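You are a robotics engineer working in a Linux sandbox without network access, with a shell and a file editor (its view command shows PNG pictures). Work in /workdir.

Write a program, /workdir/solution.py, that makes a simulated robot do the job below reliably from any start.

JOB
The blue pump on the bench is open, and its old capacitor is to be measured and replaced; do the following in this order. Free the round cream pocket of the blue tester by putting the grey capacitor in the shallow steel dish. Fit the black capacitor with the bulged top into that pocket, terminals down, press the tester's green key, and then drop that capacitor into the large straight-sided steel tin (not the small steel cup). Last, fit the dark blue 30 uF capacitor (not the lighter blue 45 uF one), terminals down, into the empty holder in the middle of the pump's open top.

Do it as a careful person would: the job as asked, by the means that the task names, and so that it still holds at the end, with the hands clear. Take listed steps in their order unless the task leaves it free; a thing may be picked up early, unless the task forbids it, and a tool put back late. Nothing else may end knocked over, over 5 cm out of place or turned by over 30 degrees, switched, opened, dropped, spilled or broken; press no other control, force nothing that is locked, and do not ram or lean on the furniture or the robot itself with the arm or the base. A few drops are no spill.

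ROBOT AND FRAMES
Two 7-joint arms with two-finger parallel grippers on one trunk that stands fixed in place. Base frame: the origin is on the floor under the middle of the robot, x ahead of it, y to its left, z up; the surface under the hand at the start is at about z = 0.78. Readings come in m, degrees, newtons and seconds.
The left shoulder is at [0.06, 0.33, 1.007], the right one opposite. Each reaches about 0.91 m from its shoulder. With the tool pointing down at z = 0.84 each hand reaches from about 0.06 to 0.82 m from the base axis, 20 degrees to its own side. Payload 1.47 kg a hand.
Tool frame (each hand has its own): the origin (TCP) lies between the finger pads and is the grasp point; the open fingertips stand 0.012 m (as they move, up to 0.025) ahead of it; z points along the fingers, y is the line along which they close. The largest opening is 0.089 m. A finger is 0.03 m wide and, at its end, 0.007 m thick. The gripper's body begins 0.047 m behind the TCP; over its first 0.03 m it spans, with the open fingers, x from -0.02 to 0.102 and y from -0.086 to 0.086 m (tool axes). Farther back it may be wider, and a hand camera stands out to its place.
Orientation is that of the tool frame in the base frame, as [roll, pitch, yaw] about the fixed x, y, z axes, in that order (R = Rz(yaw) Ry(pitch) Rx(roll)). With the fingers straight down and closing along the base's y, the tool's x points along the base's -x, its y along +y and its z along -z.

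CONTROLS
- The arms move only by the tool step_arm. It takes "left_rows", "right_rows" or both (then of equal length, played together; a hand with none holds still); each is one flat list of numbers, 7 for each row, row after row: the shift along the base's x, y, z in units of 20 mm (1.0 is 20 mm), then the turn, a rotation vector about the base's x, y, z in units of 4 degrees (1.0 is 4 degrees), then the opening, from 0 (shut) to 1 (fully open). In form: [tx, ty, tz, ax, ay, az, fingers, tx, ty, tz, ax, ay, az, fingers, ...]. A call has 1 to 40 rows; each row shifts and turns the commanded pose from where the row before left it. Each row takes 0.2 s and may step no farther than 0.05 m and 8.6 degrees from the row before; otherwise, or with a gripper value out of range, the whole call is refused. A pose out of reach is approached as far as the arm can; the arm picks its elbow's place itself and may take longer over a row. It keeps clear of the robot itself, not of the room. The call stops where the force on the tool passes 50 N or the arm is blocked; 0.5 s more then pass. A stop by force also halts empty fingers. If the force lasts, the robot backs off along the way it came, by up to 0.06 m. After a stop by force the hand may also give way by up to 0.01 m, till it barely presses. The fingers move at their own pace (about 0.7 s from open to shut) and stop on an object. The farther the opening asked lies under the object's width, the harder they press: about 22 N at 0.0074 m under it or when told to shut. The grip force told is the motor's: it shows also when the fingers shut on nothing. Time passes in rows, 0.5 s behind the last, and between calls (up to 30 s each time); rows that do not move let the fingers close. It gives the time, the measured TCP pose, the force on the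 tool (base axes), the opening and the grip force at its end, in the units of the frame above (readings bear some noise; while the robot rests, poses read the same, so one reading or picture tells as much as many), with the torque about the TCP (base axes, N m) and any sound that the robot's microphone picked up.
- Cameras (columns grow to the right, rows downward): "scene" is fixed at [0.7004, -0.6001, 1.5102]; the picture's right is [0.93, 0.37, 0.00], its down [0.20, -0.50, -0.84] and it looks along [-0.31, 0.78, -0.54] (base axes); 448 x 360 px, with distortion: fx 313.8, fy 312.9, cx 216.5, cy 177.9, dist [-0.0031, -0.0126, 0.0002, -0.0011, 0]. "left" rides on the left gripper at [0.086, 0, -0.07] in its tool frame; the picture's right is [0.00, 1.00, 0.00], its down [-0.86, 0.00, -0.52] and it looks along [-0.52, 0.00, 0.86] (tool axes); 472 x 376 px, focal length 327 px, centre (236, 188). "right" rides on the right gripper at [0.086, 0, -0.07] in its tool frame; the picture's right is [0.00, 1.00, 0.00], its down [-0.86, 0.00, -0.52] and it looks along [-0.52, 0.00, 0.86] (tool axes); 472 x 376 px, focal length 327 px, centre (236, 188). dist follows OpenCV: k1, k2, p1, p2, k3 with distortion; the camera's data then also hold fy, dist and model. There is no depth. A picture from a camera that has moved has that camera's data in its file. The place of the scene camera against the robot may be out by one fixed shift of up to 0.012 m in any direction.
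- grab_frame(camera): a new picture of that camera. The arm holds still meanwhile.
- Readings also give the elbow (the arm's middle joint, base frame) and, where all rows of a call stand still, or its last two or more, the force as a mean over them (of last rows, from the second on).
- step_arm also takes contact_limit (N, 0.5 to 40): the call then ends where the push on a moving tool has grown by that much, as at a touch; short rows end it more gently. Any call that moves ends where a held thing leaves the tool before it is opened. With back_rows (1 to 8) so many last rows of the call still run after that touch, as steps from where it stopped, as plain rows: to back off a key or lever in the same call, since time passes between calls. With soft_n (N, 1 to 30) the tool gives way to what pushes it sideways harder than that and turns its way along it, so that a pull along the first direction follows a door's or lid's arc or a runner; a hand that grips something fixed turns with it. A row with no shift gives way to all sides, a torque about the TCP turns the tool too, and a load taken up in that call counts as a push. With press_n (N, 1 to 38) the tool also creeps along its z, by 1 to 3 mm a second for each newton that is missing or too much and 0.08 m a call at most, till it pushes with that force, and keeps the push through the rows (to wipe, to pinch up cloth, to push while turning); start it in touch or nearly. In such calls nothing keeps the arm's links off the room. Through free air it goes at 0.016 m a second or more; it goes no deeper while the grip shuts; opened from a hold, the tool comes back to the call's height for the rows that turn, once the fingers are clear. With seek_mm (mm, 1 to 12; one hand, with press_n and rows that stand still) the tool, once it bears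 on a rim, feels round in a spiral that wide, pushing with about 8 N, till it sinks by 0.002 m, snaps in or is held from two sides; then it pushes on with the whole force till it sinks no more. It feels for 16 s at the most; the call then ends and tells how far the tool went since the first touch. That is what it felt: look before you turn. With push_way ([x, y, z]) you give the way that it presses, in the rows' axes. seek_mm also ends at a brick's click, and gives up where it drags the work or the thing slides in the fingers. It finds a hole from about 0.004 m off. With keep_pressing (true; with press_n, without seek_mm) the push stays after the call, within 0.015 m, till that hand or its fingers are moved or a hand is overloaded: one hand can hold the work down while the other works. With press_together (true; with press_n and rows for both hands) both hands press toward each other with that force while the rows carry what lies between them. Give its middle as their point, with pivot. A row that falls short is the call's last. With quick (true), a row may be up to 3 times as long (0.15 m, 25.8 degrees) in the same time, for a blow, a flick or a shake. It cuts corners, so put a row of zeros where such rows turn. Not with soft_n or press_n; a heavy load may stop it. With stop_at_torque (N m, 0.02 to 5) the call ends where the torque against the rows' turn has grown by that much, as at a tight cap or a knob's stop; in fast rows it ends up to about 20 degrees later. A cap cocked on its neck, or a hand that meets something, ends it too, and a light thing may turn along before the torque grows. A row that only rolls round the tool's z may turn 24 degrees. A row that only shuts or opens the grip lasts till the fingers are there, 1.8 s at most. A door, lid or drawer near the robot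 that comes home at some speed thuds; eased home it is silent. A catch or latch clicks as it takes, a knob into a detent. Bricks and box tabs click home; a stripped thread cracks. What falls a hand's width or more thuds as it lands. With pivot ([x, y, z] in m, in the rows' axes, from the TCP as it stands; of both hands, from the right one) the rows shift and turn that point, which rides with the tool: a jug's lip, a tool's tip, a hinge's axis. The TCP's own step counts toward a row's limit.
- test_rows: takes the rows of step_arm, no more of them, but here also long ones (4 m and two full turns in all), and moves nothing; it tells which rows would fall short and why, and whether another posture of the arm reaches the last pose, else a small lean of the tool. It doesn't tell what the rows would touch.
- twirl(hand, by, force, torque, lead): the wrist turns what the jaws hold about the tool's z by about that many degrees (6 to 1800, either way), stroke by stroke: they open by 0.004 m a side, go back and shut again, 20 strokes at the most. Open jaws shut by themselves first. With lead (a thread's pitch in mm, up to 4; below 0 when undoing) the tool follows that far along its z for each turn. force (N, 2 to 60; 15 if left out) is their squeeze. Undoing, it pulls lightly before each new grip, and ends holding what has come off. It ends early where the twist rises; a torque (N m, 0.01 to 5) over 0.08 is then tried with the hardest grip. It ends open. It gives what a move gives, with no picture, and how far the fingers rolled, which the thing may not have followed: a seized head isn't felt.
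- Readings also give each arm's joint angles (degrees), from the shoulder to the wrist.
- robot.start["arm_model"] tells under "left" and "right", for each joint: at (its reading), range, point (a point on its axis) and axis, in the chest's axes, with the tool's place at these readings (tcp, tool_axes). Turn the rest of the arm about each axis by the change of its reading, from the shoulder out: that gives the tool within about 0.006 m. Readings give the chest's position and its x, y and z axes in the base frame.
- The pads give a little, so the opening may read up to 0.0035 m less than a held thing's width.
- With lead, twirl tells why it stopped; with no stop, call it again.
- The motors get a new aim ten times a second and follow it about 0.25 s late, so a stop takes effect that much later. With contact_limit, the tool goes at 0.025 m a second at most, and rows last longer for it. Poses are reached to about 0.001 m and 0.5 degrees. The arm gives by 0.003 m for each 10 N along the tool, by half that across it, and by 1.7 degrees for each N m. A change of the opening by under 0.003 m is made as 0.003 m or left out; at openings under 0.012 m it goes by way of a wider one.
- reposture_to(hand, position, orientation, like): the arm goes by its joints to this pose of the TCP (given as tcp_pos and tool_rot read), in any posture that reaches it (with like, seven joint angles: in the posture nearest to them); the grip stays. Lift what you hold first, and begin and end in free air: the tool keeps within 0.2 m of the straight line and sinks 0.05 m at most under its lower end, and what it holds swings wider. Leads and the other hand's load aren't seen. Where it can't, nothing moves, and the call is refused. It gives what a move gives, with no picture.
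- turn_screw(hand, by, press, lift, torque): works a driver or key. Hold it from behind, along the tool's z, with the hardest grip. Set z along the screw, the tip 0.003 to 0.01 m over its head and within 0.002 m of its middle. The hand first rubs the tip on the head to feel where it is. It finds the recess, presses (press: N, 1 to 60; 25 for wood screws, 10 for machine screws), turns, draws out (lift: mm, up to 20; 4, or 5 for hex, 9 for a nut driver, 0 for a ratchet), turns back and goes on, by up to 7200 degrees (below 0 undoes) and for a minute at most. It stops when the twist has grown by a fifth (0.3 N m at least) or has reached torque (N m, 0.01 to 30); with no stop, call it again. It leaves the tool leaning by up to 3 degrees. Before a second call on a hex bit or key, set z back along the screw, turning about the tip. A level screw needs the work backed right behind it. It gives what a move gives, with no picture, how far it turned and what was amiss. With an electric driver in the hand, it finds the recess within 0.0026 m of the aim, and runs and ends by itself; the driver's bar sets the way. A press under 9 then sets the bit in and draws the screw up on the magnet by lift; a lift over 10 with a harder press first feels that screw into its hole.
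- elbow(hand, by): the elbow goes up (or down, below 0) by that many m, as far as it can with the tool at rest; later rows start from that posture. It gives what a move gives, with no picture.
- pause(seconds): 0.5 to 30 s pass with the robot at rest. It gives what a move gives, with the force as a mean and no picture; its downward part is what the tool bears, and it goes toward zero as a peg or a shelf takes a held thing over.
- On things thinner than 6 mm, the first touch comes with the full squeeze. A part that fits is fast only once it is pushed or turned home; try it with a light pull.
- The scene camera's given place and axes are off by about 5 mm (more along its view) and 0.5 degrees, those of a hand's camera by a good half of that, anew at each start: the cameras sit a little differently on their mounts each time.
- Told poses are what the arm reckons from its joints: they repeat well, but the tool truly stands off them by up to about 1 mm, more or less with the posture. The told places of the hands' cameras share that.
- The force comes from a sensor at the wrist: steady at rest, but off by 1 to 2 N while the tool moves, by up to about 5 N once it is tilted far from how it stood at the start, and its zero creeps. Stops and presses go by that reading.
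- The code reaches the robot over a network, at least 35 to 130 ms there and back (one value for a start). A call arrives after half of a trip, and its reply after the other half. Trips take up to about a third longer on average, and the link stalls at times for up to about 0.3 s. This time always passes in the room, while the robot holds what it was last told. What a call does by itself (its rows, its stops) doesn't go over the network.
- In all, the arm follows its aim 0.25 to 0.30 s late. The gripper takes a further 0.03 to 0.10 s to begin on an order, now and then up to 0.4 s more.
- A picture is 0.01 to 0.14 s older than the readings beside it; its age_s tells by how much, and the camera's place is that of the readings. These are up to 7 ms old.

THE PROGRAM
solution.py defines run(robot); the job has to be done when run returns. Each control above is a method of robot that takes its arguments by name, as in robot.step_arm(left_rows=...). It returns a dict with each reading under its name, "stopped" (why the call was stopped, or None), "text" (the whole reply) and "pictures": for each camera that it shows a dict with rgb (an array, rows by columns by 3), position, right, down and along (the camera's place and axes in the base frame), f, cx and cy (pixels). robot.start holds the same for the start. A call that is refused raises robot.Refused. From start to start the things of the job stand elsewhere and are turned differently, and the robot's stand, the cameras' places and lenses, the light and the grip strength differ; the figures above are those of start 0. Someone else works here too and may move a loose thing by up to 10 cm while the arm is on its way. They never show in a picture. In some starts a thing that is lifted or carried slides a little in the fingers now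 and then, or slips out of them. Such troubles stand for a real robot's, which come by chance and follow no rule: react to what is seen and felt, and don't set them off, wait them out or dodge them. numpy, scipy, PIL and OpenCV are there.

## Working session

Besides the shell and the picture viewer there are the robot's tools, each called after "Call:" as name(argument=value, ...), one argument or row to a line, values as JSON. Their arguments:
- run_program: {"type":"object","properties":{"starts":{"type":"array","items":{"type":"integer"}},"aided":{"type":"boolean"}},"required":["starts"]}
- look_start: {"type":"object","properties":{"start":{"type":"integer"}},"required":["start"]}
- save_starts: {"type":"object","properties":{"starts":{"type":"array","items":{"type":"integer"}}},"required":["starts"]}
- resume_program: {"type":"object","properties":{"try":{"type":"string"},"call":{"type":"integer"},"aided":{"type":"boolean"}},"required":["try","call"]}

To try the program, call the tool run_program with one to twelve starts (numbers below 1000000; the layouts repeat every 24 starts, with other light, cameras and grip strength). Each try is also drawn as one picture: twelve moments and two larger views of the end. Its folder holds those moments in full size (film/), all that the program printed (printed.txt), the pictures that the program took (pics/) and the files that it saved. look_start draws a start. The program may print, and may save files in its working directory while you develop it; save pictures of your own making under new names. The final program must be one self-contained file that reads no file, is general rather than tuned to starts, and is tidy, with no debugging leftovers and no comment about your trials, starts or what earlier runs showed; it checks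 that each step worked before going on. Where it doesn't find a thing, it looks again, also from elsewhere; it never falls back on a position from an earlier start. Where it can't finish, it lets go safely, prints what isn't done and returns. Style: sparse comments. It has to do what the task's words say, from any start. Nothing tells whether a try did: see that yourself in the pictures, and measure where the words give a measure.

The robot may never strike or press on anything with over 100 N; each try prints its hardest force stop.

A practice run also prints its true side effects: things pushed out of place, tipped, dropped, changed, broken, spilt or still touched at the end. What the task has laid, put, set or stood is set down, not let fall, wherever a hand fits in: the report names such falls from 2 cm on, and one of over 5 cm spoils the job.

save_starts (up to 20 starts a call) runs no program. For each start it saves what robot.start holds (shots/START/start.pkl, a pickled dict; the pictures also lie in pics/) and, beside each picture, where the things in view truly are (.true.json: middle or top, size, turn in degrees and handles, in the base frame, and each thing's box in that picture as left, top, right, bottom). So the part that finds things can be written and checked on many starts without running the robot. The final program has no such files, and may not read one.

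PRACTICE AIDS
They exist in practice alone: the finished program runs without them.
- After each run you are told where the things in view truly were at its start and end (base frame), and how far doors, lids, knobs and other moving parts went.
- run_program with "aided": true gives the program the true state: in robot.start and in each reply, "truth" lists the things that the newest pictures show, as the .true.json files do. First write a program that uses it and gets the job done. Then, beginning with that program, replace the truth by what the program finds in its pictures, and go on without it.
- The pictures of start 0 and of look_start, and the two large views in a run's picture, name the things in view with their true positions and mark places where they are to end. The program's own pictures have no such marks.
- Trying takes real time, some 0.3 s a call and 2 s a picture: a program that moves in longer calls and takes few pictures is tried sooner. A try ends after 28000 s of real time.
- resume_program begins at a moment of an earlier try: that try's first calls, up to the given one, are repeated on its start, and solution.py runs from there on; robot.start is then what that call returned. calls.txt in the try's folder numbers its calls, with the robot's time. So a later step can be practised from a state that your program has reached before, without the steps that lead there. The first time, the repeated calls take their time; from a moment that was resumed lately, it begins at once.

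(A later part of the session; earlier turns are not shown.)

```bash
cd /workdir && cat src/d_arm.py src/e_plan.py
```

```text
# --------------------------------------------------------------------- arms

class Arm:
    """One arm of the robot: its latest readings, and the pose it was last told to take."""

    def __init__(self, robot, hand, bench):
        self.robot, self.hand, self.bench = robot, hand, bench
        self.model = Kinematics(robot.start, hand)
        self.camera = Camera()
        self.load = None  # the held capacitor, in the tool frame
        self.asked = 1.0
        self.barred = []  # poses that the robot would not take
        self.note(robot.start)
        self.aim, self.aim_axes = self.tcp, self.axes

    @property
    def held(self):
        return self.load.moved(self.axes, self.tcp)

    def note(self, reply):
        self.tcp = np.array(reply[self.hand + "_tcp_pos"])
        self.axes = Rotation.from_euler("xyz", reply[self.hand + "_tool_rot"], degrees=True).as_matrix()
        self.q = np.radians(reply[self.hand + "_joint angles"])
        self.force = np.array(reply[self.hand + "_wrist_force"])
        self.opening = reply[self.hand + "_opening"]
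        self.heard = str(reply.get("heard", ""))

    def order(self, control, tcp, axes, may_stop=False, **arguments):
        """Give one order, make sure that the load is still there, and tell whether the order was cut short."""
        reply = control(**arguments)
        self.note(reply)
        stopped = reply["stopped"]
        short = "out of reach" in reply["text"] and np.linalg.norm(self.tcp - tcp) > 0.002
        elsewhere = stopped or short or "press_n" in arguments
        self.aim, self.aim_axes = (self.tcp, self.axes) if elsewhere else (tcp, axes)
        if self.load and (self.opening < 0.038 or "left the" in str(stopped)):
            self.note(self.robot.pause(seconds=2))
            if self.opening < 0.03:
                name, self.load = self.load.name, None
                self.bench.lose(name, self.tcp)
                raise Retry(f"the {name} capacitor slipped out of the fingers")
        if short:
            self.barred.append((tcp, axes))
            raise Retry("a move fell short")
        if stopped and not may_stop:
            raise Retry(f"a move was cut short: {stopped}")
        return bool(stopped)

    def swing(self, q, splits=3):
        """Move by the joints; a move that is refused is made in halves."""
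        (tcp,), (axes,), _, _ = self.model.forward(q[None])
        turn = Rotation.from_matrix(axes).as_euler("xyz", degrees=True)
        try:
            self.order(self.robot.reposture_to, tcp, axes, hand=self.hand, position=tcp.tolist(),
                       orientation=turn.tolist(), like=np.degrees(q).tolist())
        except self.robot.Refused:
            if not splits:
                raise
            self.swing((self.q + q) / 2, splits - 1)
            self.swing(q, splits - 1)

    def move(self, tcp, axes=None, opening=None, pace=0.02, rows=2, may_stop=False, **options):
        """Move in a straight line, by at most pace metres a row."""
        if opening is not None:
            self.asked = min(opening / FULL_OPENING, 1.0)
        axes = self.aim_axes if axes is None else axes
        shift = tcp - self.aim
        turn = Rotation.from_matrix(axes @ self.aim_axes.T).as_rotvec(degrees=True)
        rows = int(np.clip(max(np.linalg.norm(shift) / pace, np.linalg.norm(turn) / 5) + 1, rows, 40))
        row = [float(v) for v in (*(shift / 0.02 / rows), *(turn / 4 / rows), self.asked)]
        return self.order(self.robot.step_arm, tcp, axes, may_stop or bool(options),
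                          **{self.hand + "_rows": row * rows}, **options)

    def grip(self, opening):
        self.move(self.aim, opening=opening)

    def look(self, picture=None):
        """Take a picture; it also tells how a held capacitor sits in the fingers now."""
        picture = picture or self.robot.grab_frame(camera=self.hand)["pictures"][self.hand]
        if self.opening > FULL_OPENING - 0.001 and len(self.camera.fingers) < 4:
            self.camera.calibrate(picture)
        view = View(picture, self.camera, self.tcp, self.axes)
        if self.load:
            load, support = fit_load(view, self.load)
            if support > 0.35:
                self.load = load
            ends = np.vstack([circle(CAP_RADIUS + 0.001, z)[0] for z in (0, 0.084)])
            view.cover(self.held.foot + ends @ self.held.axes.T)
        view.cover_fingers(self.opening)
        return view


# ----------------------------------------------------------------- planning

GRASP_OPENING, NARROW_OPENING = 0.066, 0.049
LEVEL_VIEW = np.radians(31)  # the tilt at which the hand's camera looks straight down
TILTS = np.radians([31, 20, 10, 0, 40, 48, 55, 62, 70])
YAWS = np.radians(np.arange(-180, 180, 15))
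NUDGE = 0.04  # the length of a stroke; it rolls a capacitor half as far


@dataclass
class Stance:
    """The tool's axes at one place, and the TCP's stops there from the lowest on."""
    axes: np.ndarray
    stops: list
    cost: float = 0.0
    opening: float = GRASP_OPENING


@dataclass
class Plan:
    """Which arm takes a capacitor, how it is to sit in the fingers, and where it goes; with no load, a nudge."""
    arm: Arm
    load: Capacitor
    stance: Stance
    target: str = None


def angle_between(axes, other):
    return np.arccos(np.clip((np.trace(axes.T @ other) - 1) / 2, -1, 1))


def load_for(name, tilt, height, depth=np.inf):
    """A capacitor in the tool frame, the TCP that high over its terminals, the fingers at most that far past its axis."""
    axis = np.array([np.sin(tilt), 0, -np.cos(tilt)])
    short = max(finger_tip(2 * CAP_RADIUS) * abs(axis[0]) + 0.015 * abs(axis[2]) - depth, 0)
    return Capacitor(name, short * np.sign(tilt) * np.array([-axis[2], 0, axis[0]]) - height * axis, axis)


def grip_height(load):
    return -load.foot @ load.axis


def grip_tilt(load):
    return np.arctan2(load.axis[0], -load.axis[2])


def can_stand(load):
    return -61 < np.degrees(grip_tilt(load)) < 82


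def resting_tilt(load):
    """The tool's tilt that stands the load upright or, failing that, lays it level."""
    tilt = grip_tilt(load)
    return tilt if can_stand(load) else tilt - np.copysign(np.pi / 2, tilt)


def lowest_tip(tilt):
    return np.array([-0.014 * np.sign(tilt), 0, finger_tip(0)])


def way_out(point, way):
    """Stops from a point on along a rising way, the last of them over everything loose."""
    far = max((CARRY_Z + 0.05 - point[2]) / way[2], 0.08)
    return [point + length * way for length in (0, 0.025, 0.06, (0.06 + far) / 2, far)]


class Planner:
    """Chooses arms and stances that are in reach and clear of everything known."""

    def __init__(self, bench, arms):
        self.bench, self.arms = bench, arms
        self.active = arms[0]
        self.homes = []  # places where things were seen to stand on the bench

    def other(self, arm):
        return self.arms[arm is self.arms[0]]

    def rest_posture(self, arm):
        yaw = np.sign(arm.model.shoulder[1]) * np.radians(50)
        spot = at_height(arm.model.shoulder + 0.26 * heading(yaw), 1.3)
        return arm.model.solve(spot, tool_axes(yaw, np.radians(20)))[0][0]

    def obstacles(self, arm, without=(), floor=BENCH_Z, resting=True):
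        found = self.bench.obstacles(without, floor)
        if "holder" not in self.bench.places:  # the pump may stand anywhere
            found.tube(arm.model.shoulder, 2.0, 1.13, 0.2)
        other = self.other(arm)
        other.model.add_to(found, self.rest_posture(other) if resting else other.q)
        return found

    def best(self, arm, stances, obstacles, load=None):
        """The cheapest of the stances, or None if the arm can take none of them."""
        if not stances:
            return None
        stops, axes = np.array([stance.stops for stance in stances]), np.array([stance.axes for stance in stances])
        centres, radii, _ = hand_balls(stops, axes[:, None], stances[0].opening, load)
        free = (obstacles.distance(centres) > radii).all((1, 2))
        for tcp, tool in arm.barred:
            free &= (np.linalg.norm(stops - tcp, axis=2).min(1) > 0.035) | ((axes * tool).sum((1, 2)) < 2.8)
        if not free.all():
            return self.best(arm, [stance for stance, keep in zip(stances, free) if keep], obstacles, load)
        count, each = stops.shape[:2]
        q, reached = arm.model.solve(stops.reshape(-1, 3), np.repeat(axes, each, 0))
        close, far = (room.reshape(count, each).min(1)
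                      for room in arm.model.clearance(q, obstacles, stances[0].opening, load))
        q = q.reshape(count, each, 7)
        slack = np.minimum(q - arm.model.limits[:, 0], arm.model.limits[:, 1] - q).min((1, 2))
        cost = (80 * np.maximum(0.035 - far, 0) + 60 * np.maximum(0.012 - close, 0) + 6 * np.maximum(0.3 - slack, 0)
                + 0.5 * np.abs(q[:, :, 4]).max(1) + 0.3 * np.abs(q[:, 0, 6]) + 0.3 * (arm is not self.active))
        fits = (reached.reshape(count, each).all(1) & (np.ptp(q, axis=1).max(1) < 1.2)
                & (close > 0) & (far > 0.006) & (slack > 0.04))
        for stance, more in zip(stances, cost):
            stance.cost += more
        return min((stance for stance, fit in zip(stances, fits) if fit), key=lambda stance: stance.cost, default=None)

    def view_stance(self, arm, point, distance, like=None):
        """A stance that aims the camera at a point, with the tool turned as nearly like the given axes as can be."""
        bearing = arm.model.bearing(point)
        like = tool_axes(bearing, LEVEL_VIEW) if like is None else like
        yaws = (np.arctan2(like[0, 1], -like[1, 1]), bearing, bearing - 0.8, bearing + 0.8)
        in_the_way = self.bench.obstacles(CAP_LENGTH, 0)
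        stances = []
        for axes in [like] + [tool_axes(yaw, tilt) for yaw in yaws for tilt in TILTS]:
            back = -axes @ CAMERA_AXES[2]
            hidden = in_the_way.distance(point + np.arange(0.08, distance, 0.02)[:, None] * back).min() < 0.01
            stances += [Stance(axes, [point + more * distance * back - axes @ CAMERA_PLACE],
                               3 * (angle_between(axes, like) + abs(np.log(more)) + hidden), FULL_OPENING)
                        for more in (1, 0.8, 1.3, 1.7)]
        return self.best(arm, stances, self.obstacles(arm, floor=CARRY_Z - 0.02), arm.load)

    def pick_stance(self, arm, cap, load, like=None):
        obstacles = self.obstacles(arm, [cap.name])
        yaws = YAWS if cap.upright else np.append(YAWS, YAWS + np.radians(7.5))
        for opening in (GRASP_OPENING, NARROW_OPENING):
            stances = []
            for axes in cap.axes @ tool_axes(yaws, grip_tilt(load)):
                grasp, roll = cap.foot - axes @ load.foot, axes[2, 1]
                if abs(roll) < 0.6 and axes[2, 2] < -0.3:
                    slant = 0 if cap.upright else abs(roll) + 1 + axes[2, 2]
                    cost = 2 * slant + (0 if like is None else angle_between(axes, like))
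                    stances.append(Stance(axes, way_out(grasp, unit(UP - roll * axes[:, 1])), cost, opening))
                    if not cap.upright:
                        stances.append(Stance(axes, way_out(grasp, -axes[:, 2]), cost + 1, opening))
            stance = self.best(arm, stances, obstacles)
            if stance:
                stance.cost += opening == NARROW_OPENING
                return stance
        return None

    def put_stance(self, arm, load, target, like=None):
        """Its stops: where the fingers let go, half way up, over the target, and where it can be seen from."""
        shape, place, tilt = ROUNDS[target], self.bench.places[target], resting_tilt(load)
        held, eye = load.moved(tool_axes(0, tilt), 0), tool_axes(0, tilt) @ CAMERA_PLACE
        low = max(shape.floor, shape.rim + 0.018 + held.underside[2]) if target == "tin" else shape.floor
        over = max(shape.rim + 0.035, CARRY_Z + 0.01)
        back = 0
        if target != "spot":
            sight = held.point(np.array([0, 0.085])) + (CAP_RADIUS, 0, 0) - eye
            shadow = eye[0] + sight[:, 0] * (eye[2] - held.underside[2] + over - shape.rim) / -sight[:, 2]
            back = np.clip(shadow.max() - held.underside[0] + 0.037, 0, 0.2)
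        stances = []
        for yaw in arm.model.bearing(place) + YAWS:
            axes = tool_axes(yaw, tilt)
            stops = [at_height(place, z) - load.moved(axes, 0).underside for z in (low, (low + over) / 2, over)]
            stances.append(Stance(axes, stops + [stops[-1] - back * heading(yaw)],
                                  0 if like is None else 0.3 * angle_between(axes, like)))
        return self.best(arm, stances, self.obstacles(arm, [load.name]))

    def key_stance(self, arm):
        stances = []
        for tilt in TILTS:
            for axes in tool_axes(arm.model.bearing(self.bench.places["key"]) + YAWS, tilt):
                touch = at_height(self.bench.places["key"], KEY_TOP) - axes @ lowest_tip(tilt)
                stances.append(Stance(axes, [touch + h * UP for h in (-KEY_TRAVEL, 0.02, 0.06)], abs(tilt - 0.3), 0))
        return self.best(arm, stances, self.obstacles(arm))

    def nudge_stance(self, arm, cap, way):
        """Shut fingers drawn over the top of a lying capacitor; its stops: the stroke's end, its start, the way out."""
        stances = []
        for tilt in np.radians([0, 25, 45, 60, 72, -25, -45]):
            for axes in tool_axes(arm.model.bearing(cap.middle) + YAWS, tilt):
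                for height in (0.042, 0.022, 0.062):
                    start = cap.point(height) + CAP_RADIUS * UP - 0.008 * way - axes @ lowest_tip(tilt)
                    for out in (UP, -axes[:, 2]):
                        stops = [start + NUDGE * way, start] + way_out(start + 0.012 * UP, out)
                        stances.append(Stance(axes, stops, abs(tilt) + 30 * abs(height - 0.042) - out[2] + 1, 0))
        return self.best(arm, stances, self.obstacles(arm, [cap.name]))

    def nudge(self, cap):
        """A stroke that rolls or drags a lying capacitor toward more room."""
        obstacles = self.bench.obstacles([cap.name], cap.underside[2] - 1)
        along = unit(at_height(cap.axis, 0))
        options = []
        for way, worth in ((np.cross(along, UP), 1), (np.cross(UP, along), 1), (along, 0.5), (-along, 0.5)):
            path = cap.point(np.array([0.018, 0.04, 0.065])) + np.arange(0, 0.085, 0.01)[:, None, None] * way
            blocked = np.cumsum(obstacles.distance(path[1:]).min(1) < CAP_RADIUS - 0.004) > 0
            room = np.mean([obstacles.distance(path + z * UP).mean(1) for z in (0, 0.06, 0.12)], 0)
            options.append((worth * np.where(blocked, 0, room[1:] - room[0]).max(), way))
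        for gain, way in sorted(options, key=lambda option: -option[0]):
            plans = [Plan(arm, None, self.nudge_stance(arm, cap, way)) for arm in self.arms if gain > 0]
            if any(plan.stance for plan in plans):
                return min(plans, key=lambda plan: plan.stance.cost if plan.stance else np.inf)
        return None

    def grips(self, cap, loads):
        """Plans for those of the loads, each given with its own cost, that an arm can take."""
        plans = []
        for arm in self.arms:
            for load, cost in loads:
                stance = self.pick_stance(arm, cap, load)
                if stance:
                    stance.cost += cost
                    plans.append(Plan(arm, load, stance))
        return plans

    def upright_grips(self, cap, target):
        """Grips as deep as the sockets on the way allow."""
        height = 0.077 if target == "holder" or cap.foot[2] > 1 else 0.068
        return self.grips(cap, [(load_for(cap.name, tilt, height), 1.5 * abs(tilt - LEVEL_VIEW)) for tilt in TILTS])

    def fallen_grips(self, cap, depth):
        tilts = np.radians([-134, -112, -90, -70, -52, -42, -25, 0, 25, 45, 55, 64, 74, 90, 112, 134])
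        return self.grips(cap, [(load_for(cap.name, tilt, height, depth), 25 * abs(height - 0.05))
                                for tilt in tilts for height in (0.075, 0.064, 0.043, 0.022, 0.011)])

    def cheapest(self, plans, target):
        best, least = None, np.inf
        for plan in sorted(plans, key=lambda plan: plan.stance.cost):
            put = plan.stance.cost < least and self.put_stance(plan.arm, plan.load, target)
            if put and plan.stance.cost + put.cost < least:
                best, least = Plan(plan.arm, plan.load, plan.stance, target), plan.stance.cost + put.cost
        return best

    def free_spots(self, name, near):
        """Roomy places on the part of the bench where things were seen to stand."""
        hull = cv2.convexHull(np.float32(self.homes))
        low, high = np.min(self.homes, 0), np.max(self.homes, 0)
        spots = np.array([(x, y, 0.8) for x in np.arange(low[0], high[0], 0.015) for y in np.arange(low[1], high[1], 0.015)
                          if cv2.pointPolygonTest(hull, (float(x), float(y)), False) > 0])
        obstacles = self.bench.obstacles([name], 0)
        room = np.minimum(obstacles.distance(spots), obstacles.distance(spots + 0.15 * UP))
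        worth = np.minimum(room, 0.09) - 0.1 * np.linalg.norm(spots[:, :2] - near[:2], axis=1)
        worth[room < 0.045] = -np.inf
        for _ in range(10):
            if np.isfinite(worth.max()):
                spot = spots[worth.argmax()]
                worth[np.linalg.norm(spots - spot, axis=1) < 0.045] = -np.inf
                yield spot[:2]

    def by_a_spot(self, plans, name, near, target=None):
        """The best of the grips that can set the capacitor down at a free spot, from which the target is in reach."""
        for spot in self.free_spots(name, near) if plans else ():
            self.bench.places["spot"] = spot
            plan = self.cheapest(plans, "spot")
            standing = Capacitor(name, at_height(spot, BENCH_Z), UP)
            if plan and (target is None or self.cheapest(self.upright_grips(standing, target), target)):
                return plan
        return None

    def spot_for(self, arm, target=None):
        return self.by_a_spot([Plan(arm, arm.load, Stance(arm.axes, []))], arm.load.name, arm.tcp, target)

    def plan(self, cap, target):
        """Straight to the target if possible; else to stand it up, to lay it in the open, or at least to nudge it."""
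        if cap.upright:
            plans = self.upright_grips(cap, target)
            if plan := self.cheapest(plans, target) or self.by_a_spot(plans, cap.name, cap.foot, target):
                return plan
        for depth in (0.015, 0.009):
            plans = self.fallen_grips(cap, depth)
            standing, level = ([plan for plan in plans if can_stand(plan.load) == up] for up in (True, False))
            kinds = (level, standing) if target == "dish" else (standing, level)
            for kind in kinds[:1] if target in SOCKETS else kinds:
                if plan := self.cheapest([plan for plan in kind if resting_tilt(plan.load) > -0.01], target):
                    return plan
            for kind in kinds:
                if plan := self.by_a_spot(kind, cap.name, cap.foot, target if kind is standing else None):
                    return plan
        return None if cap.upright else self.nudge(cap)
```

```bash
cd /workdir && cat src/f_job.py
```

```text
# ------------------------------------------------------------------ the job

ATTEMPTS = 20
LOOSE_GRIP = 0.097  # held this far from its terminals, a capacitor dangles by its upper edge


class Job:
    def __init__(self, robot):
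        self.robot = robot
        self.bench = Bench()
        self.arms = [Arm(robot, hand, self.bench) for hand in ("left", "right")]
        self.planner = Planner(self.bench, self.arms)

    # ---- getting about

    def lift_clear(self, arm, obstacles):
        centres, radii, close = hand_balls(arm.tcp, arm.axes, arm.opening, arm.load)
        heights = np.arange(0, 0.2, 0.01)
        room = (obstacles.distance(centres[:close] + heights[:, None, None] * UP) - radii[:close]).min(1)
        if room[0] < 0.01 < room.max():
            arm.move(arm.aim + heights[np.argmax(room > min(0.025, room.max() - 0.001))] * UP, pace=0.015)

    def travel(self, arm, goal):
        """Take the arm to a posture, over everything loose and round everything tall."""
        obstacles = self.planner.obstacles(arm, floor=CARRY_Z - 0.02, resting=False)
        self.lift_clear(arm, obstacles)
        stops = arm.model.route(arm.q, goal, obstacles, arm.opening, arm.load)
        if stops is None:
            rest = self.planner.rest_posture(arm)
            legs = [arm.model.route(a, b, obstacles, arm.opening, arm.load) for a, b in ((arm.q, rest), (rest, goal))]
            if None in legs:
                raise Retry("there is no clear way")
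            stops = legs[0] + legs[1]
        try:
            for stop in stops:
                count = int(np.abs(stop - arm.q).max() / np.radians(75)) + 1
                for posture in np.linspace(arm.q, stop, count + 1)[1:]:
                    arm.swing(posture)
        except self.robot.Refused as why:
            (tcp,), (axes,), _, _ = arm.model.forward(goal[None])
            arm.barred.append((tcp, axes))
            raise Retry(f"the robot refuses the way: {why}")

    def rest(self, arm):
        goal = self.planner.rest_posture(arm)
        if np.abs(arm.q - goal).max() > 0.3:
            self.travel(arm, goal)

    def take(self, arm, stance):
        """Go to the last stop of a stance, with the other arm out of the way."""
        if stance is None:
            raise Retry("the place is out of reach")
        self.rest(self.planner.other(arm))
        self.planner.active = arm
        self.travel(arm, arm.model.solve(stance.stops[-1], stance.axes)[0][0])

    # ---- finding things

    def look_at(self, point, distance, like=None, arms=None):
        arms = arms or [arm for arm in self.arms if arm.load] or self.arms
        options = [(self.planner.view_stance(arm, point, distance, like), arm) for arm in arms]
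        stance, arm = min(options, key=lambda option: option[0].cost if option[0] else np.inf)
        self.take(arm, stance)
        if not arm.load and arm.asked < 1:
            arm.grip(FULL_OPENING)
        return arm.look()

    def tour(self, near, z):
        """Views of a place, then of its surroundings, then of all that is in reach."""
        around = near + 0.2 * heading(np.radians([180, 60, -60, 120, -120, 0]))[:, :2]
        for spot in (near, *around, *(0.55 * heading(np.radians([0, 35, -35, 70, -70]))[:, :2])):
            try:
                yield self.look_at(at_height(spot, z), 0.42 if z < 1 else 0.3), spot
            except Retry as why:
                print(f"no view from here: {why}")

    def find_round(self, name, near, reach, views=()):
        place = search_round(views, name, near, reach) if views else None
        if place is None:
            for view, spot in self.tour(near, CIRCLES[name][0][1]):
                place = search_round([view], name, *((near, reach) if name == "pocket" else (spot, 0.3)))
                if place is not None:
                    break
            else:
                raise GiveUp(f"the {name} cannot be found")
        self.bench.places[name] = place

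    def candidates(self, views, name, near, reach, colour_needed, **options):
        """The distinct poses that the pictures bear out and that lie outside all other things."""
        obstacles, found = self.bench.obstacles([name]), []
        for cap, support, colour in search_capacitor(views, name, near, reach, **options):
            if (support > 0.45 and colour > colour_needed and obstacles.distance(cap.middle) > 0.009
                    and all(np.linalg.norm(cap.middle[:2] - other.middle[:2]) > 0.03 for other in found)):
                found.append(cap)
        return found

    def look_closer(self, guess):
        """The capacitor near a guess, as two close views bear it out; or None."""
        name = guess.name
        search = dict(levels=[level for level in LEVELS if abs(level - guess.underside[2]) < 0.08], fallen=True)
        views = [self.look_at(guess.middle, 0.25)]
        for near in self.candidates(views, name, guess.middle, 0.05, 0.25, **search)[:1]:
            arm, side = self.planner.active, near.axes[:, 0]
            inward = np.copysign(0.08, side @ (arm.model.shoulder - near.middle)) * side
            views.append(self.look_at(near.middle + inward, 0.25, arm.axes, [arm]))
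            for cap in self.candidates(views, name, near.middle, 0.04, 0.4, **search)[:1]:
                return fit_capacitor(views, bright_end_first(views, cap) if cap.axis[2] < 0.5 else cap)[0]
        return None

    def find_capacitor(self, name):
        """Look for a capacitor that may stand or lie anywhere."""
        for view, spot in self.tour(self.bench.lost[name], 0.8):
            self.refresh(view, but=name)
            for guess in self.candidates([view], name, spot, 0.24, 0.25, levels=LEVELS, fallen=True)[:3]:
                try:
                    if cap := self.look_closer(guess):
                        return self.bench.note(cap)
                except Retry as why:
                    print(f"no closer view: {why}")
        raise GiveUp(f"the {name} capacitor cannot be found")

    def track(self, view, name):
        """Note where the picture shows a round thing, at or near its known place; tell whether it does."""
        place, support = fit_round([view], name, self.bench.places[name])
        if support < 0.46:
            place = search_round([view], name, self.bench.places[name], 0.13)
        if place is not None:
            self.bench.places[name] = place
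        return place is not None

    def follow(self, view, cap, needed=0.42):
        """The capacitor as the picture shows it, at or near its known place; or None."""
        seen, support, colour = fit_capacitor([view], cap)
        if support > needed and colour > 0.15:
            return self.bench.note(seen)
        moved = self.candidates([view], cap.name, cap.foot, 0.13, 0.42) if cap.upright else None
        return self.bench.note(moved[0]) if moved else None

    def refresh(self, view, but=None):
        """Keep up with the loose things in a picture, which may have been moved."""
        def in_view(place):
            return np.abs(view.project(at_height(place, 0.82)) - view.centre).max() < 300

        for name in ("dish", "tin"):
            if name in self.bench.places and in_view(self.bench.places[name]):
                self.track(view, name)
        for cap in list(self.bench.capacitors.values()):
            if cap.name != but and in_view(cap.middle):
                self.follow(view, cap, 0.55)

    def confirm(self, view, cap, tolerance):
        seen = self.follow(view, cap)
        if seen is None:
            self.bench.lose(cap.name, cap.middle)
            raise Retry(f"the {cap.name} capacitor is not where it was")
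        if np.linalg.norm(seen.middle - cap.middle) > tolerance:
            raise Retry(f"the {cap.name} capacitor has moved")
        return seen

    def black_in_tin(self, view):
        mouth = np.vstack([circle(0.001 * r, ROUNDS["tin"].rim, r)[0] for r in range(3, 54, 5)])
        pixels = view.project(mouth + at_height(self.bench.places["tin"], 0))
        return np.mean(view.sample(view.colour("black") * view.open, pixels)) > 0.07

    def survey(self):
        bench = self.bench
        views = [arm.look(self.robot.start["pictures"][arm.hand]) for arm in self.arms]
        self.find_round("key", np.array([0.45, 0.0]), 0.8, views)
        self.find_round("pocket", bench.places["key"], KEY_TO_POCKET + 0.012, views)
        self.find_round("holder", bench.beside_pocket((-0.05, 0.3)), 0.3, views)
        middle = bench.beside_pocket((-0.2, 0.05))
        for name in ("dish", "tin"):
            self.find_round(name, middle, 0.45, views)
        bench.note(Capacitor("grey", at_height(bench.places["pocket"], ROUNDS["pocket"].floor), UP))
        for name in ("black", "blue"):
            bench.lose(name, middle)
            found = self.candidates(views, name, middle, 0.45, 0.45)
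            cap = bench.note(found[0]) if found else self.find_capacitor(name)
            self.planner.homes.append(cap.middle[:2])
        self.planner.homes += list(bench.places.values())

    # ---- handling

    def pick(self, plan):
        arm, load, stance = plan.arm, plan.load, plan.stance
        cap = self.bench.capacitors[load.name]
        if cap.upright:
            view = self.look_at(cap.point(0.06), 0.28, stance.axes, [arm])
            self.refresh(view, but=cap.name)
            cap = self.confirm(view, cap, 0.02)
            stance = self.planner.pick_stance(arm, cap, load, stance.axes)
        self.take(arm, stance)
        view = arm.look()
        seen = self.confirm(view, cap, 0.008) if cap.upright or view.shows(cap) else cap
        axes = Rotation.from_rotvec(np.cross(cap.axis, seen.axis)).as_matrix() @ stance.axes
        stops = stance.stops - stance.stops[0] + seen.foot - axes @ load.foot
        arm.move(stops[2], axes, stance.opening)
        if arm.move(stops[0], contact_limit=6) and np.linalg.norm(arm.tcp - stops[0]) > 0.004:
            self.bench.lose(cap.name, cap.middle)
            arm.move(stops[-1])
            raise Retry(f"the fingers met something beside the {cap.name} capacitor")
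        there, support, _ = fit_capacitor([arm.look()], seen)
        if cap.upright and support > 0.45 and np.linalg.norm(there.middle - seen.middle) > 0.006:
            self.bench.note(there)
            raise Retry(f"the {cap.name} capacitor has moved")
        arm.grip(0)
        self.bench.lose(cap.name, cap.middle)
        if not 0.037 < arm.opening < 0.044:
            arm.grip(stance.opening)
            arm.move(stops[-1])
            raise Retry(f"the grasp missed the {cap.name} capacitor")
        arm.load = load
        arm.look()
        arm.move(stops[-1], pace=0.012)

    def nudge(self, plan, cap):
        arm, (end, start, near, *_, away) = plan.arm, plan.stance.stops
        self.rest(self.planner.other(arm))
        arm.grip(0)
        self.take(arm, plan.stance)
        self.bench.lose(cap.name, cap.middle)
        if not arm.move(near, plan.stance.axes, contact_limit=4) and arm.move(start - 0.01 * UP, contact_limit=2):
            arm.move(arm.aim + end - start, pace=0.002, press_n=4, push_way=[0, 0, -1])
        arm.move(arm.tcp + 0.012 * UP)
        arm.move(away + end - start, contact_limit=6)

    def lower(self, arm, target, axes, z, **options):
        """Bring the load's underside to a height over the middle of the target."""
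        return arm.move(at_height(self.bench.places[target], z) - arm.load.moved(axes, 0).underside, axes, **options)

    def put(self, arm, target):
        """Set the load down in the target, and tell where it is then."""
        name, shape = arm.load.name, ROUNDS[target]
        stance = self.planner.put_stance(arm, arm.load, target, arm.axes)
        if stance is None:
            raise Regrip(f"the {target} is out of reach with this grip")
        self.take(arm, stance)
        view, planned = arm.look(), self.bench.places[target]
        if target != "spot" and not self.track(view, target):
            self.find_round(target, planned, 0.15)
            self.take(arm, stance)
        if np.linalg.norm(self.bench.places[target] - planned) > 0.02:
            raise Retry(f"the {target} has moved")

        def upright():
            return tool_axes(np.arctan2(stance.axes[0, 1], -stance.axes[1, 1]), resting_tilt(arm.load))

        self.lower(arm, target, upright(), max(arm.held.underside[2], shape.rim + 0.03))
        self.lower(arm, target, upright(), shape.rim + 0.012, contact_limit=5)
        view, planned = arm.look(), self.bench.places[target]
        if target in ("dish", "tin") and self.track(view, target):
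            if np.linalg.norm(self.bench.places[target] - planned) > 0.012:
                raise Retry(f"the {target} has moved")
        if target in SOCKETS and grip_height(arm.load) > LOOSE_GRIP:
            raise Regrip(f"the {name} capacitor has slid too far in the fingers")
        if arm.held.underside[2] > shape.rim + 0.003:
            self.lower(arm, target, upright(), shape.rim + 0.005, contact_limit=5)
        if target == "tin":
            deep_enough = shape.rim - 0.003
            arm.move(at_height(arm.aim, stance.stops[0][2]), contact_limit=5)
        else:
            deep_enough = shape.floor + 0.012
            arm.move(arm.aim + (shape.floor - 0.02 - arm.held.underside[2]) * UP, contact_limit=5)
        if arm.held.underside[2] > deep_enough:
            arm.look()
        if arm.held.underside[2] > deep_enough and target in SOCKETS:
            arm.move(arm.aim, press_n=8, seek_mm=7, push_way=[0, 0, -1])
            arm.look()
        if arm.held.underside[2] > deep_enough:
            raise Regrip(f"the {name} capacitor does not go down into the {target}")
        cap, arm.load = arm.held, None
        cap = self.bench.note(cap.moved(np.eye(3), (shape.floor - cap.underside[2]) * UP))
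        arm.grip(GRASP_OPENING)
        arm.move(at_height(arm.aim, stance.stops[2][2] + 0.01))
        return cap

    def transfer(self, name, target):
        """Bring a capacitor into a round thing and see that it is there, starting over after each mishap."""
        goal, set_down = target, False
        for _ in range(ATTEMPTS):
            try:
                if not self.planner.active.load:
                    cap = self.bench.capacitors.get(name) or self.find_capacitor(name)
                    inside = self.bench.holds(target, cap)
                    if inside and (set_down or target == "tin"):
                        return
                    plan = self.planner.plan(cap, target)
                    if plan is None and inside:
                        return
                    if plan is None:
                        raise GiveUp(f"the {name} capacitor cannot be grasped where it is")
                    goal, set_down = plan.target, False
                    if plan.load is None:
                        self.nudge(plan, cap)
                        continue
                    self.pick(plan)
                arm = self.planner.active
                cap = self.put(arm, goal)
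                set_down = goal == target
                view = arm.look()
                self.refresh(view, but=name)
                if goal == "tin" and self.black_in_tin(view):
                    return self.bench.lose(name, cap.middle)
                self.confirm(view, cap, 0.1)
            except Retry as why:
                print(why)
                if isinstance(why, Regrip) and self.planner.spot_for(self.planner.active, target):
                    goal = "spot"
        raise GiveUp(f"the {name} capacitor does not get into the {target}")

    def press_key(self):
        options = [(self.planner.key_stance(arm), arm) for arm in self.arms]
        stance, arm = min(options, key=lambda option: option[0].cost if option[0] else np.inf)
        if stance is None:
            raise GiveUp("the key is out of reach")
        if not self.track(self.look_at(at_height(self.bench.places["key"], KEY_TOP), 0.22, stance.axes, [arm]), "key"):
            self.find_round("key", self.bench.places["key"], 0.15)
        stance = self.planner.key_stance(arm)
        arm.grip(0)
        self.take(arm, stance)
        down, near, above = stance.stops
        arm.move(near - 0.01 * UP, stance.axes)
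        free = arm.force
        if not arm.move(down - 0.004 * UP, contact_limit=3):
            raise Retry("the fingers missed the key")
        heard = []
        while len(heard) < 16 and "click" not in "".join(heard[:-2]) and np.linalg.norm(arm.aim - arm.tcp) < 0.036:
            push = arm.force - free
            aside = 0.0004 * (push + 0.45 * push[2] * arm.axes[:, 2])  # keeps the fingers from skidding
            blocked = push[2] > 38 or arm.move(arm.aim + at_height(aside, -0.003), may_stop=True)
            heard.append(arm.heard)
            if blocked:
                break
        if "click" not in "".join(heard):
            arm.move(arm.aim, rows=8, press_n=38, push_way=[0, 0, -1])
            heard.append(arm.heard)
        arm.move(above)
        if "click" not in "".join(heard):
            raise Retry("the key did not click")

    def test(self):
        for _ in range(3):
            try:
                return self.press_key()
            except Retry as why:
                print(why)
        raise GiveUp("the key cannot be pressed")

    def let_go(self):
        """Set down whatever is still held, and take the hands away."""
        arm = self.planner.active
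        for _ in range(3):
            try:
                if arm.load and self.planner.spot_for(arm):
                    self.put(arm, "spot")
                if arm.load:
                    arm.move(at_height(arm.aim, BENCH_Z), contact_limit=5)
                    arm.load = None
                    arm.grip(GRASP_OPENING)
                return self.rest(arm)
            except Retry as why:
                print(why)

    def work(self):
        steps = [("find the things on the bench", self.survey),
                 ("put the grey capacitor in the dish", lambda: self.transfer("grey", "dish")),
                 ("fit the black capacitor into the tester", lambda: self.transfer("black", "pocket")),
                 ("press the green key", self.test),
                 ("drop the black capacitor into the tin", lambda: self.transfer("black", "tin")),
                 ("fit the dark blue capacitor into the pump", lambda: self.transfer("blue", "holder"))]
        try:
            while steps:
                steps[0][1]()
                steps.pop(0)
        except GiveUp as why:
            print(f"Giving up: {why}.")
        self.let_go()
        print("Not done: " + "; ".join(words for words, _ in steps) + "." if steps else "The job is done.")


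def run(robot):
    Job(robot).work()
```

```bash
cd /workdir && ls runs | tail -30; cat tools/inject.py tools/logger.py tools/tr.py tools/showf.py tools/replay.py tools/t_find.py tools/logs.py
```

```text
014_start32
014_start33
014_start34
014_start35
014_start36
014_start37
014_start38
014_start39
014_start40
015_start40
016_start28
017_start0
017_start1
017_start2
017_start3
017_start4
017_start5
017_start6
017_start7
018_start4
019_start0
019_start10
019_start11
019_start12
019_start13
019_start14
019_start2
019_start4
019_start8
019_start9

_order=Arm.order
_state={'rng':None,'done':set(),'n':0}
def _inj(self,control,tcp,axes,may_stop=False,**kw):
    if _state['rng'] is None:
        _state['rng']=np.random.default_rng(int(abs(self.robot.start['left_tcp_pos'][0])*1e4)+int(self.robot.start['pictures']['left']['rgb'].sum()))
        _state["who"]=_state["rng"].choice(["grey","black","black2","blue"],2,replace=False)
    rng=_state['rng']
    if self.load:
        key=self.load.name+('2' if self.load.name=='black' and _state.get('key') else '')
        if key in _state['who'] and key not in _state['done'] and self.held.foot[2]>.84 and (rng.random()<.5 or 'contact_limit' in kw) and self.held.foot[2]<1.05:
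            _state['done'].add(key)
            w=heading(rng.uniform(0,6.28))*rng.uniform(.3,.9)
            row=[float(v) for v in w]+[0,0,0]; back=[-v for v in row]
            self.robot.step_arm(**{self.hand+'_rows':(row+[.6])*3+(back+[0])*3+[0]*7}); self.robot.step_arm(**{self.hand+'_rows':[0]*7})
            print('INJECTED',key,self.held.foot.round(3))
    return _order(self,control,tcp,axes,may_stop,**kw)
Arm.order=_inj
_test=Job.test
def _t(self):
    _test(self); _state['key']=1
Job.test=_t


import pickle, sys
_f=open('trace.txt','w')
def tr(*a): print(*a,file=_f,flush=True)
class Logged:
    def __init__(s,robot):
        s.r=robot; s.start=robot.start; s.Refused=robot.Refused; s.log=[('start',{},robot.start,[])]; s.n=0
    def __getattr__(s,name):
        f=getattr(s.r,name)
        def call(**kw):
            fr=sys._getframe(1); st=[]
            while fr and len(st)<7:
                if fr.f_code.co_name in('run','_run'): break
                st.append(fr.f_code.co_name); fr=fr.f_back
            s.n+=1
            try: r=f(**kw)
            except s.Refused as e:
                tr(s.n,name,'REFUSED',e); print(s.n,name,'REFUSED',e); raise
            s.log.append((name,kw,r,st))
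            h=kw.get('hand') or kw.get('camera') or ('left' if 'left_rows' in kw else 'right')
            if h+'_tcp_pos' in r:
                extra={k:v for k,v in r.items() if not k.startswith(('left','right','chest')) and k not in('stopped','time_s','text','pictures','truth')}
                tr(s.n,r['time_s'],'/'.join(st[2::-1]),h[0],r[h+'_tcp_pos'],r[h+'_tool_rot'],'F',r[h+'_wrist_force'],'o',r[h+'_opening'],r[h+'_grip_force'],('CONTACT' if 'as much as was asked' in str(r['stopped']) else r['stopped']) or '',{k:v for k,v in extra.items() if not k.startswith('stopped')} or '')
            else: tr(s.n,name,'/'.join(st[2::-1]),h,'#%d'%(len(s.log)-1))
            return r
        return call
_run=run
def run(robot):
    L=Logged(robot)
    try: _run(L)
    except Exception:
        import traceback; traceback.print_exc(file=sys.stdout)
    finally: pickle.dump(L.log,open('log.pkl','wb'))
import sys,re
d=sys.argv[1]; a,b=int(sys.argv[2]),int(sys.argv[3])
for l in open(d+'/trace.txt'):
    n=int(l.split()[0])
    if a<=n<=b:
        l=l.replace('/move/order','').replace('/swing/order','').replace('grab_frame ','PIC ').replace(', ',',').replace('/look_at/look','')
        l=re.sub(r"\{'stops so far': \d+\}",'',l)
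        print(l.rstrip()[:170])
import sys; sys.path.insert(0,'tools')
from logs import *; from mont import mont; import cv2
path=sys.argv[1]; ids=list(map(int,sys.argv[3:]))
F={ (f['i'],f['cam']):f for f in frames(path+'/log.pkl')}
ims=[]
for i in ids:
    for (j,c),f in F.items():
        if j==i and c!='scene':
            im=np.ascontiguousarray(f['pic']['rgb']).copy(); cv2.putText(im,str(i),(5,20),0,.7,(255,0,0),2); ims.append(im)
while len(ims)%3: ims.append(0*ims[0])
cv2.imwrite(sys.argv[2],np.vstack([np.hstack(ims[i:i+3]) for i in range(0,len(ims),3)])[...,::-1])
"""replay(run, upto) -> job after the logged calls; uses the current src (same decisions as long as it is unchanged)"""
import os; os.environ['OMP_NUM_THREADS']=os.environ['OPENBLAS_NUM_THREADS']='1'
import sys; sys.path.insert(0,'/workdir/tools')
from dev import *
S=load('abcdef')
class End(Exception): pass
class Replay:
    class Refused(Exception): pass
    def __init__(s,path,upto,hook=None):
        s.log=[e for e in pickle.load(open(path+'/log.pkl','rb'))]; s.start=s.log[0][2]; s.i=0; s.upto=upto; s.hook=hook
    def __getattr__(s,name):
        def call(**kw):
            if s.hook: s.hook(s)
            s.i+=1
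            while s.i<len(s.log) and s.log[s.i][3][:1]==['_inj']: s.i+=1
            if s.i>s.upto or s.i>=len(s.log): raise End
            n,k,r,st=s.log[s.i]
            if n!=name: print('DIVERGED',s.i,n,name); raise End
            return r
        return call
def replay(path,upto,hook=None):
    R=Replay(path,upto); J=S.Job(R); R.hook=hook and (lambda R:hook(R.i,J))
    try: J.work()
    except End: pass
    return J,R
if __name__=='__main__':
    last={}
    def hook(i,J):
        now={**{k:tuple(v.round(3)) for k,v in J.bench.places.items()},**{k:tuple(np.r_[c.foot,c.axis].round(3)) for k,c in J.bench.capacitors.items()}}
            if k not in last or np.abs(np.subtract(v,last[k])).max()>.003: print(i,k,np.array(v)); last[k]=v
        for k in list(last):
            if k not in now: print(i,k,'gone'); del last[k]
    replay(sys.argv[1],int(sys.argv[2]),hook)
import sys; sys.path.insert(0,'tools')
from replay import *
import io,contextlib
_fit=S.fit_capacitor; out=[]
def fit(views,cap,*a,**k):
    r=_fit(views,cap,*a,**k); who=sys._getframe(1).f_code.co_name
    if who in('find_capacitor','follow','pick') and (who!='follow' or sys._getframe(2).f_code.co_name=='confirm'):
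        T=cur['R'].log[cur['R'].i][2].get('truth',[]); T=T['things'] if isinstance(T,dict) else T
        t=[x for x in T if x['name']==NAMES[cap.name]]
        err=np.linalg.norm(r[0].middle-t[0]['centre'])*1000 if t else -1
        out.append(f"{path[5:]} {cur['R'].i} {who:14s} {cap.name:5s} s{r[1]:.2f} c{r[2]:.2f} err {err:.0f} az {r[0].axis[2]:.2f} tilt {t[0]['tilt'] if t else ''} base {np.linalg.norm(views[0].place-views[-1].place):.2f}")
    return r
S.fit_capacitor=fit; cur={}
for path in sys.argv[1:]:
    R=Replay(path,175 if path.endswith('017_start0') else 999); cur['R']=R; J=S.Job(R)
    with contextlib.redirect_stdout(io.StringIO()):
        try: J.work()
        except End: pass
print('\n'.join(out))
import pickle,glob,numpy as np
def runs(pat='runs/00[4-9]_start*'):
    return [p for p in sorted(glob.glob(pat+'/log.pkl')) if '005_' not in p]
def frames(path):
    L=pickle.load(open(path,'rb')); last=dict(L[0][2]); out=[]
    for i,(name,kw,r,st) in enumerate(L):
        if 'left_tcp_pos' in r or 'right_tcp_pos' in r: last.update({k:v for k,v in r.items() if k not in('pictures','truth')})
        for cam,p in (r.get('pictures') or {}).items():
            T=r.get('truth',[]); T=T['things'] if isinstance(T,dict) else T
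            out.append(dict(i=i,cam=cam,pic=p,read=dict(last),truth={t['name']:t for t in T},st='/'.join(st[2::-1]),start=L[0][2]))
    return out
```

```bash
cd /workdir && for s in 8 9 12; do echo == $s; cat runs/019_start$s/printed.txt | head -60; done
```

```text
== 8
INJECTED grey [0.701 0.215 0.911]
the grey capacitor slipped out of the fingers
the grey capacitor slipped out of the fingers
no view from here: a move was cut short: stopped (left hand): the held thing left the tool; the commanded pose is now the measured one
the grey capacitor is not where it was
the grey capacitor slipped out of the fingers
the grey capacitor slipped out of the fingers
the grey capacitor slipped out of the fingers
INJECTED black [0.5   0.246 0.911]
the black capacitor slipped out of the fingers
the black capacitor slipped out of the fingers
the blue capacitor slipped out of the fingers
no view from here: a move was cut short: stopped (left hand): the held thing left the tool; the commanded pose is now the measured one
The job is done.
== 9
INJECTED grey [ 0.651 -0.035  0.882]
the grey capacitor slipped out of the fingers
the grey capacitor is not where it was
the grey capacitor is not where it was
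the grey capacitor is not where it was
INJECTED black2 [0.348 0.374 0.871]
the black capacitor slipped out of the fingers
The job is done.
== 12
INJECTED black2 [ 0.7   -0.084  0.911]
the black capacitor slipped out of the fingers
Giving up: the black capacitor cannot be grasped where it is.
Not done: drop the black capacitor into the tin; fit the dark blue capacitor into the pump.
```

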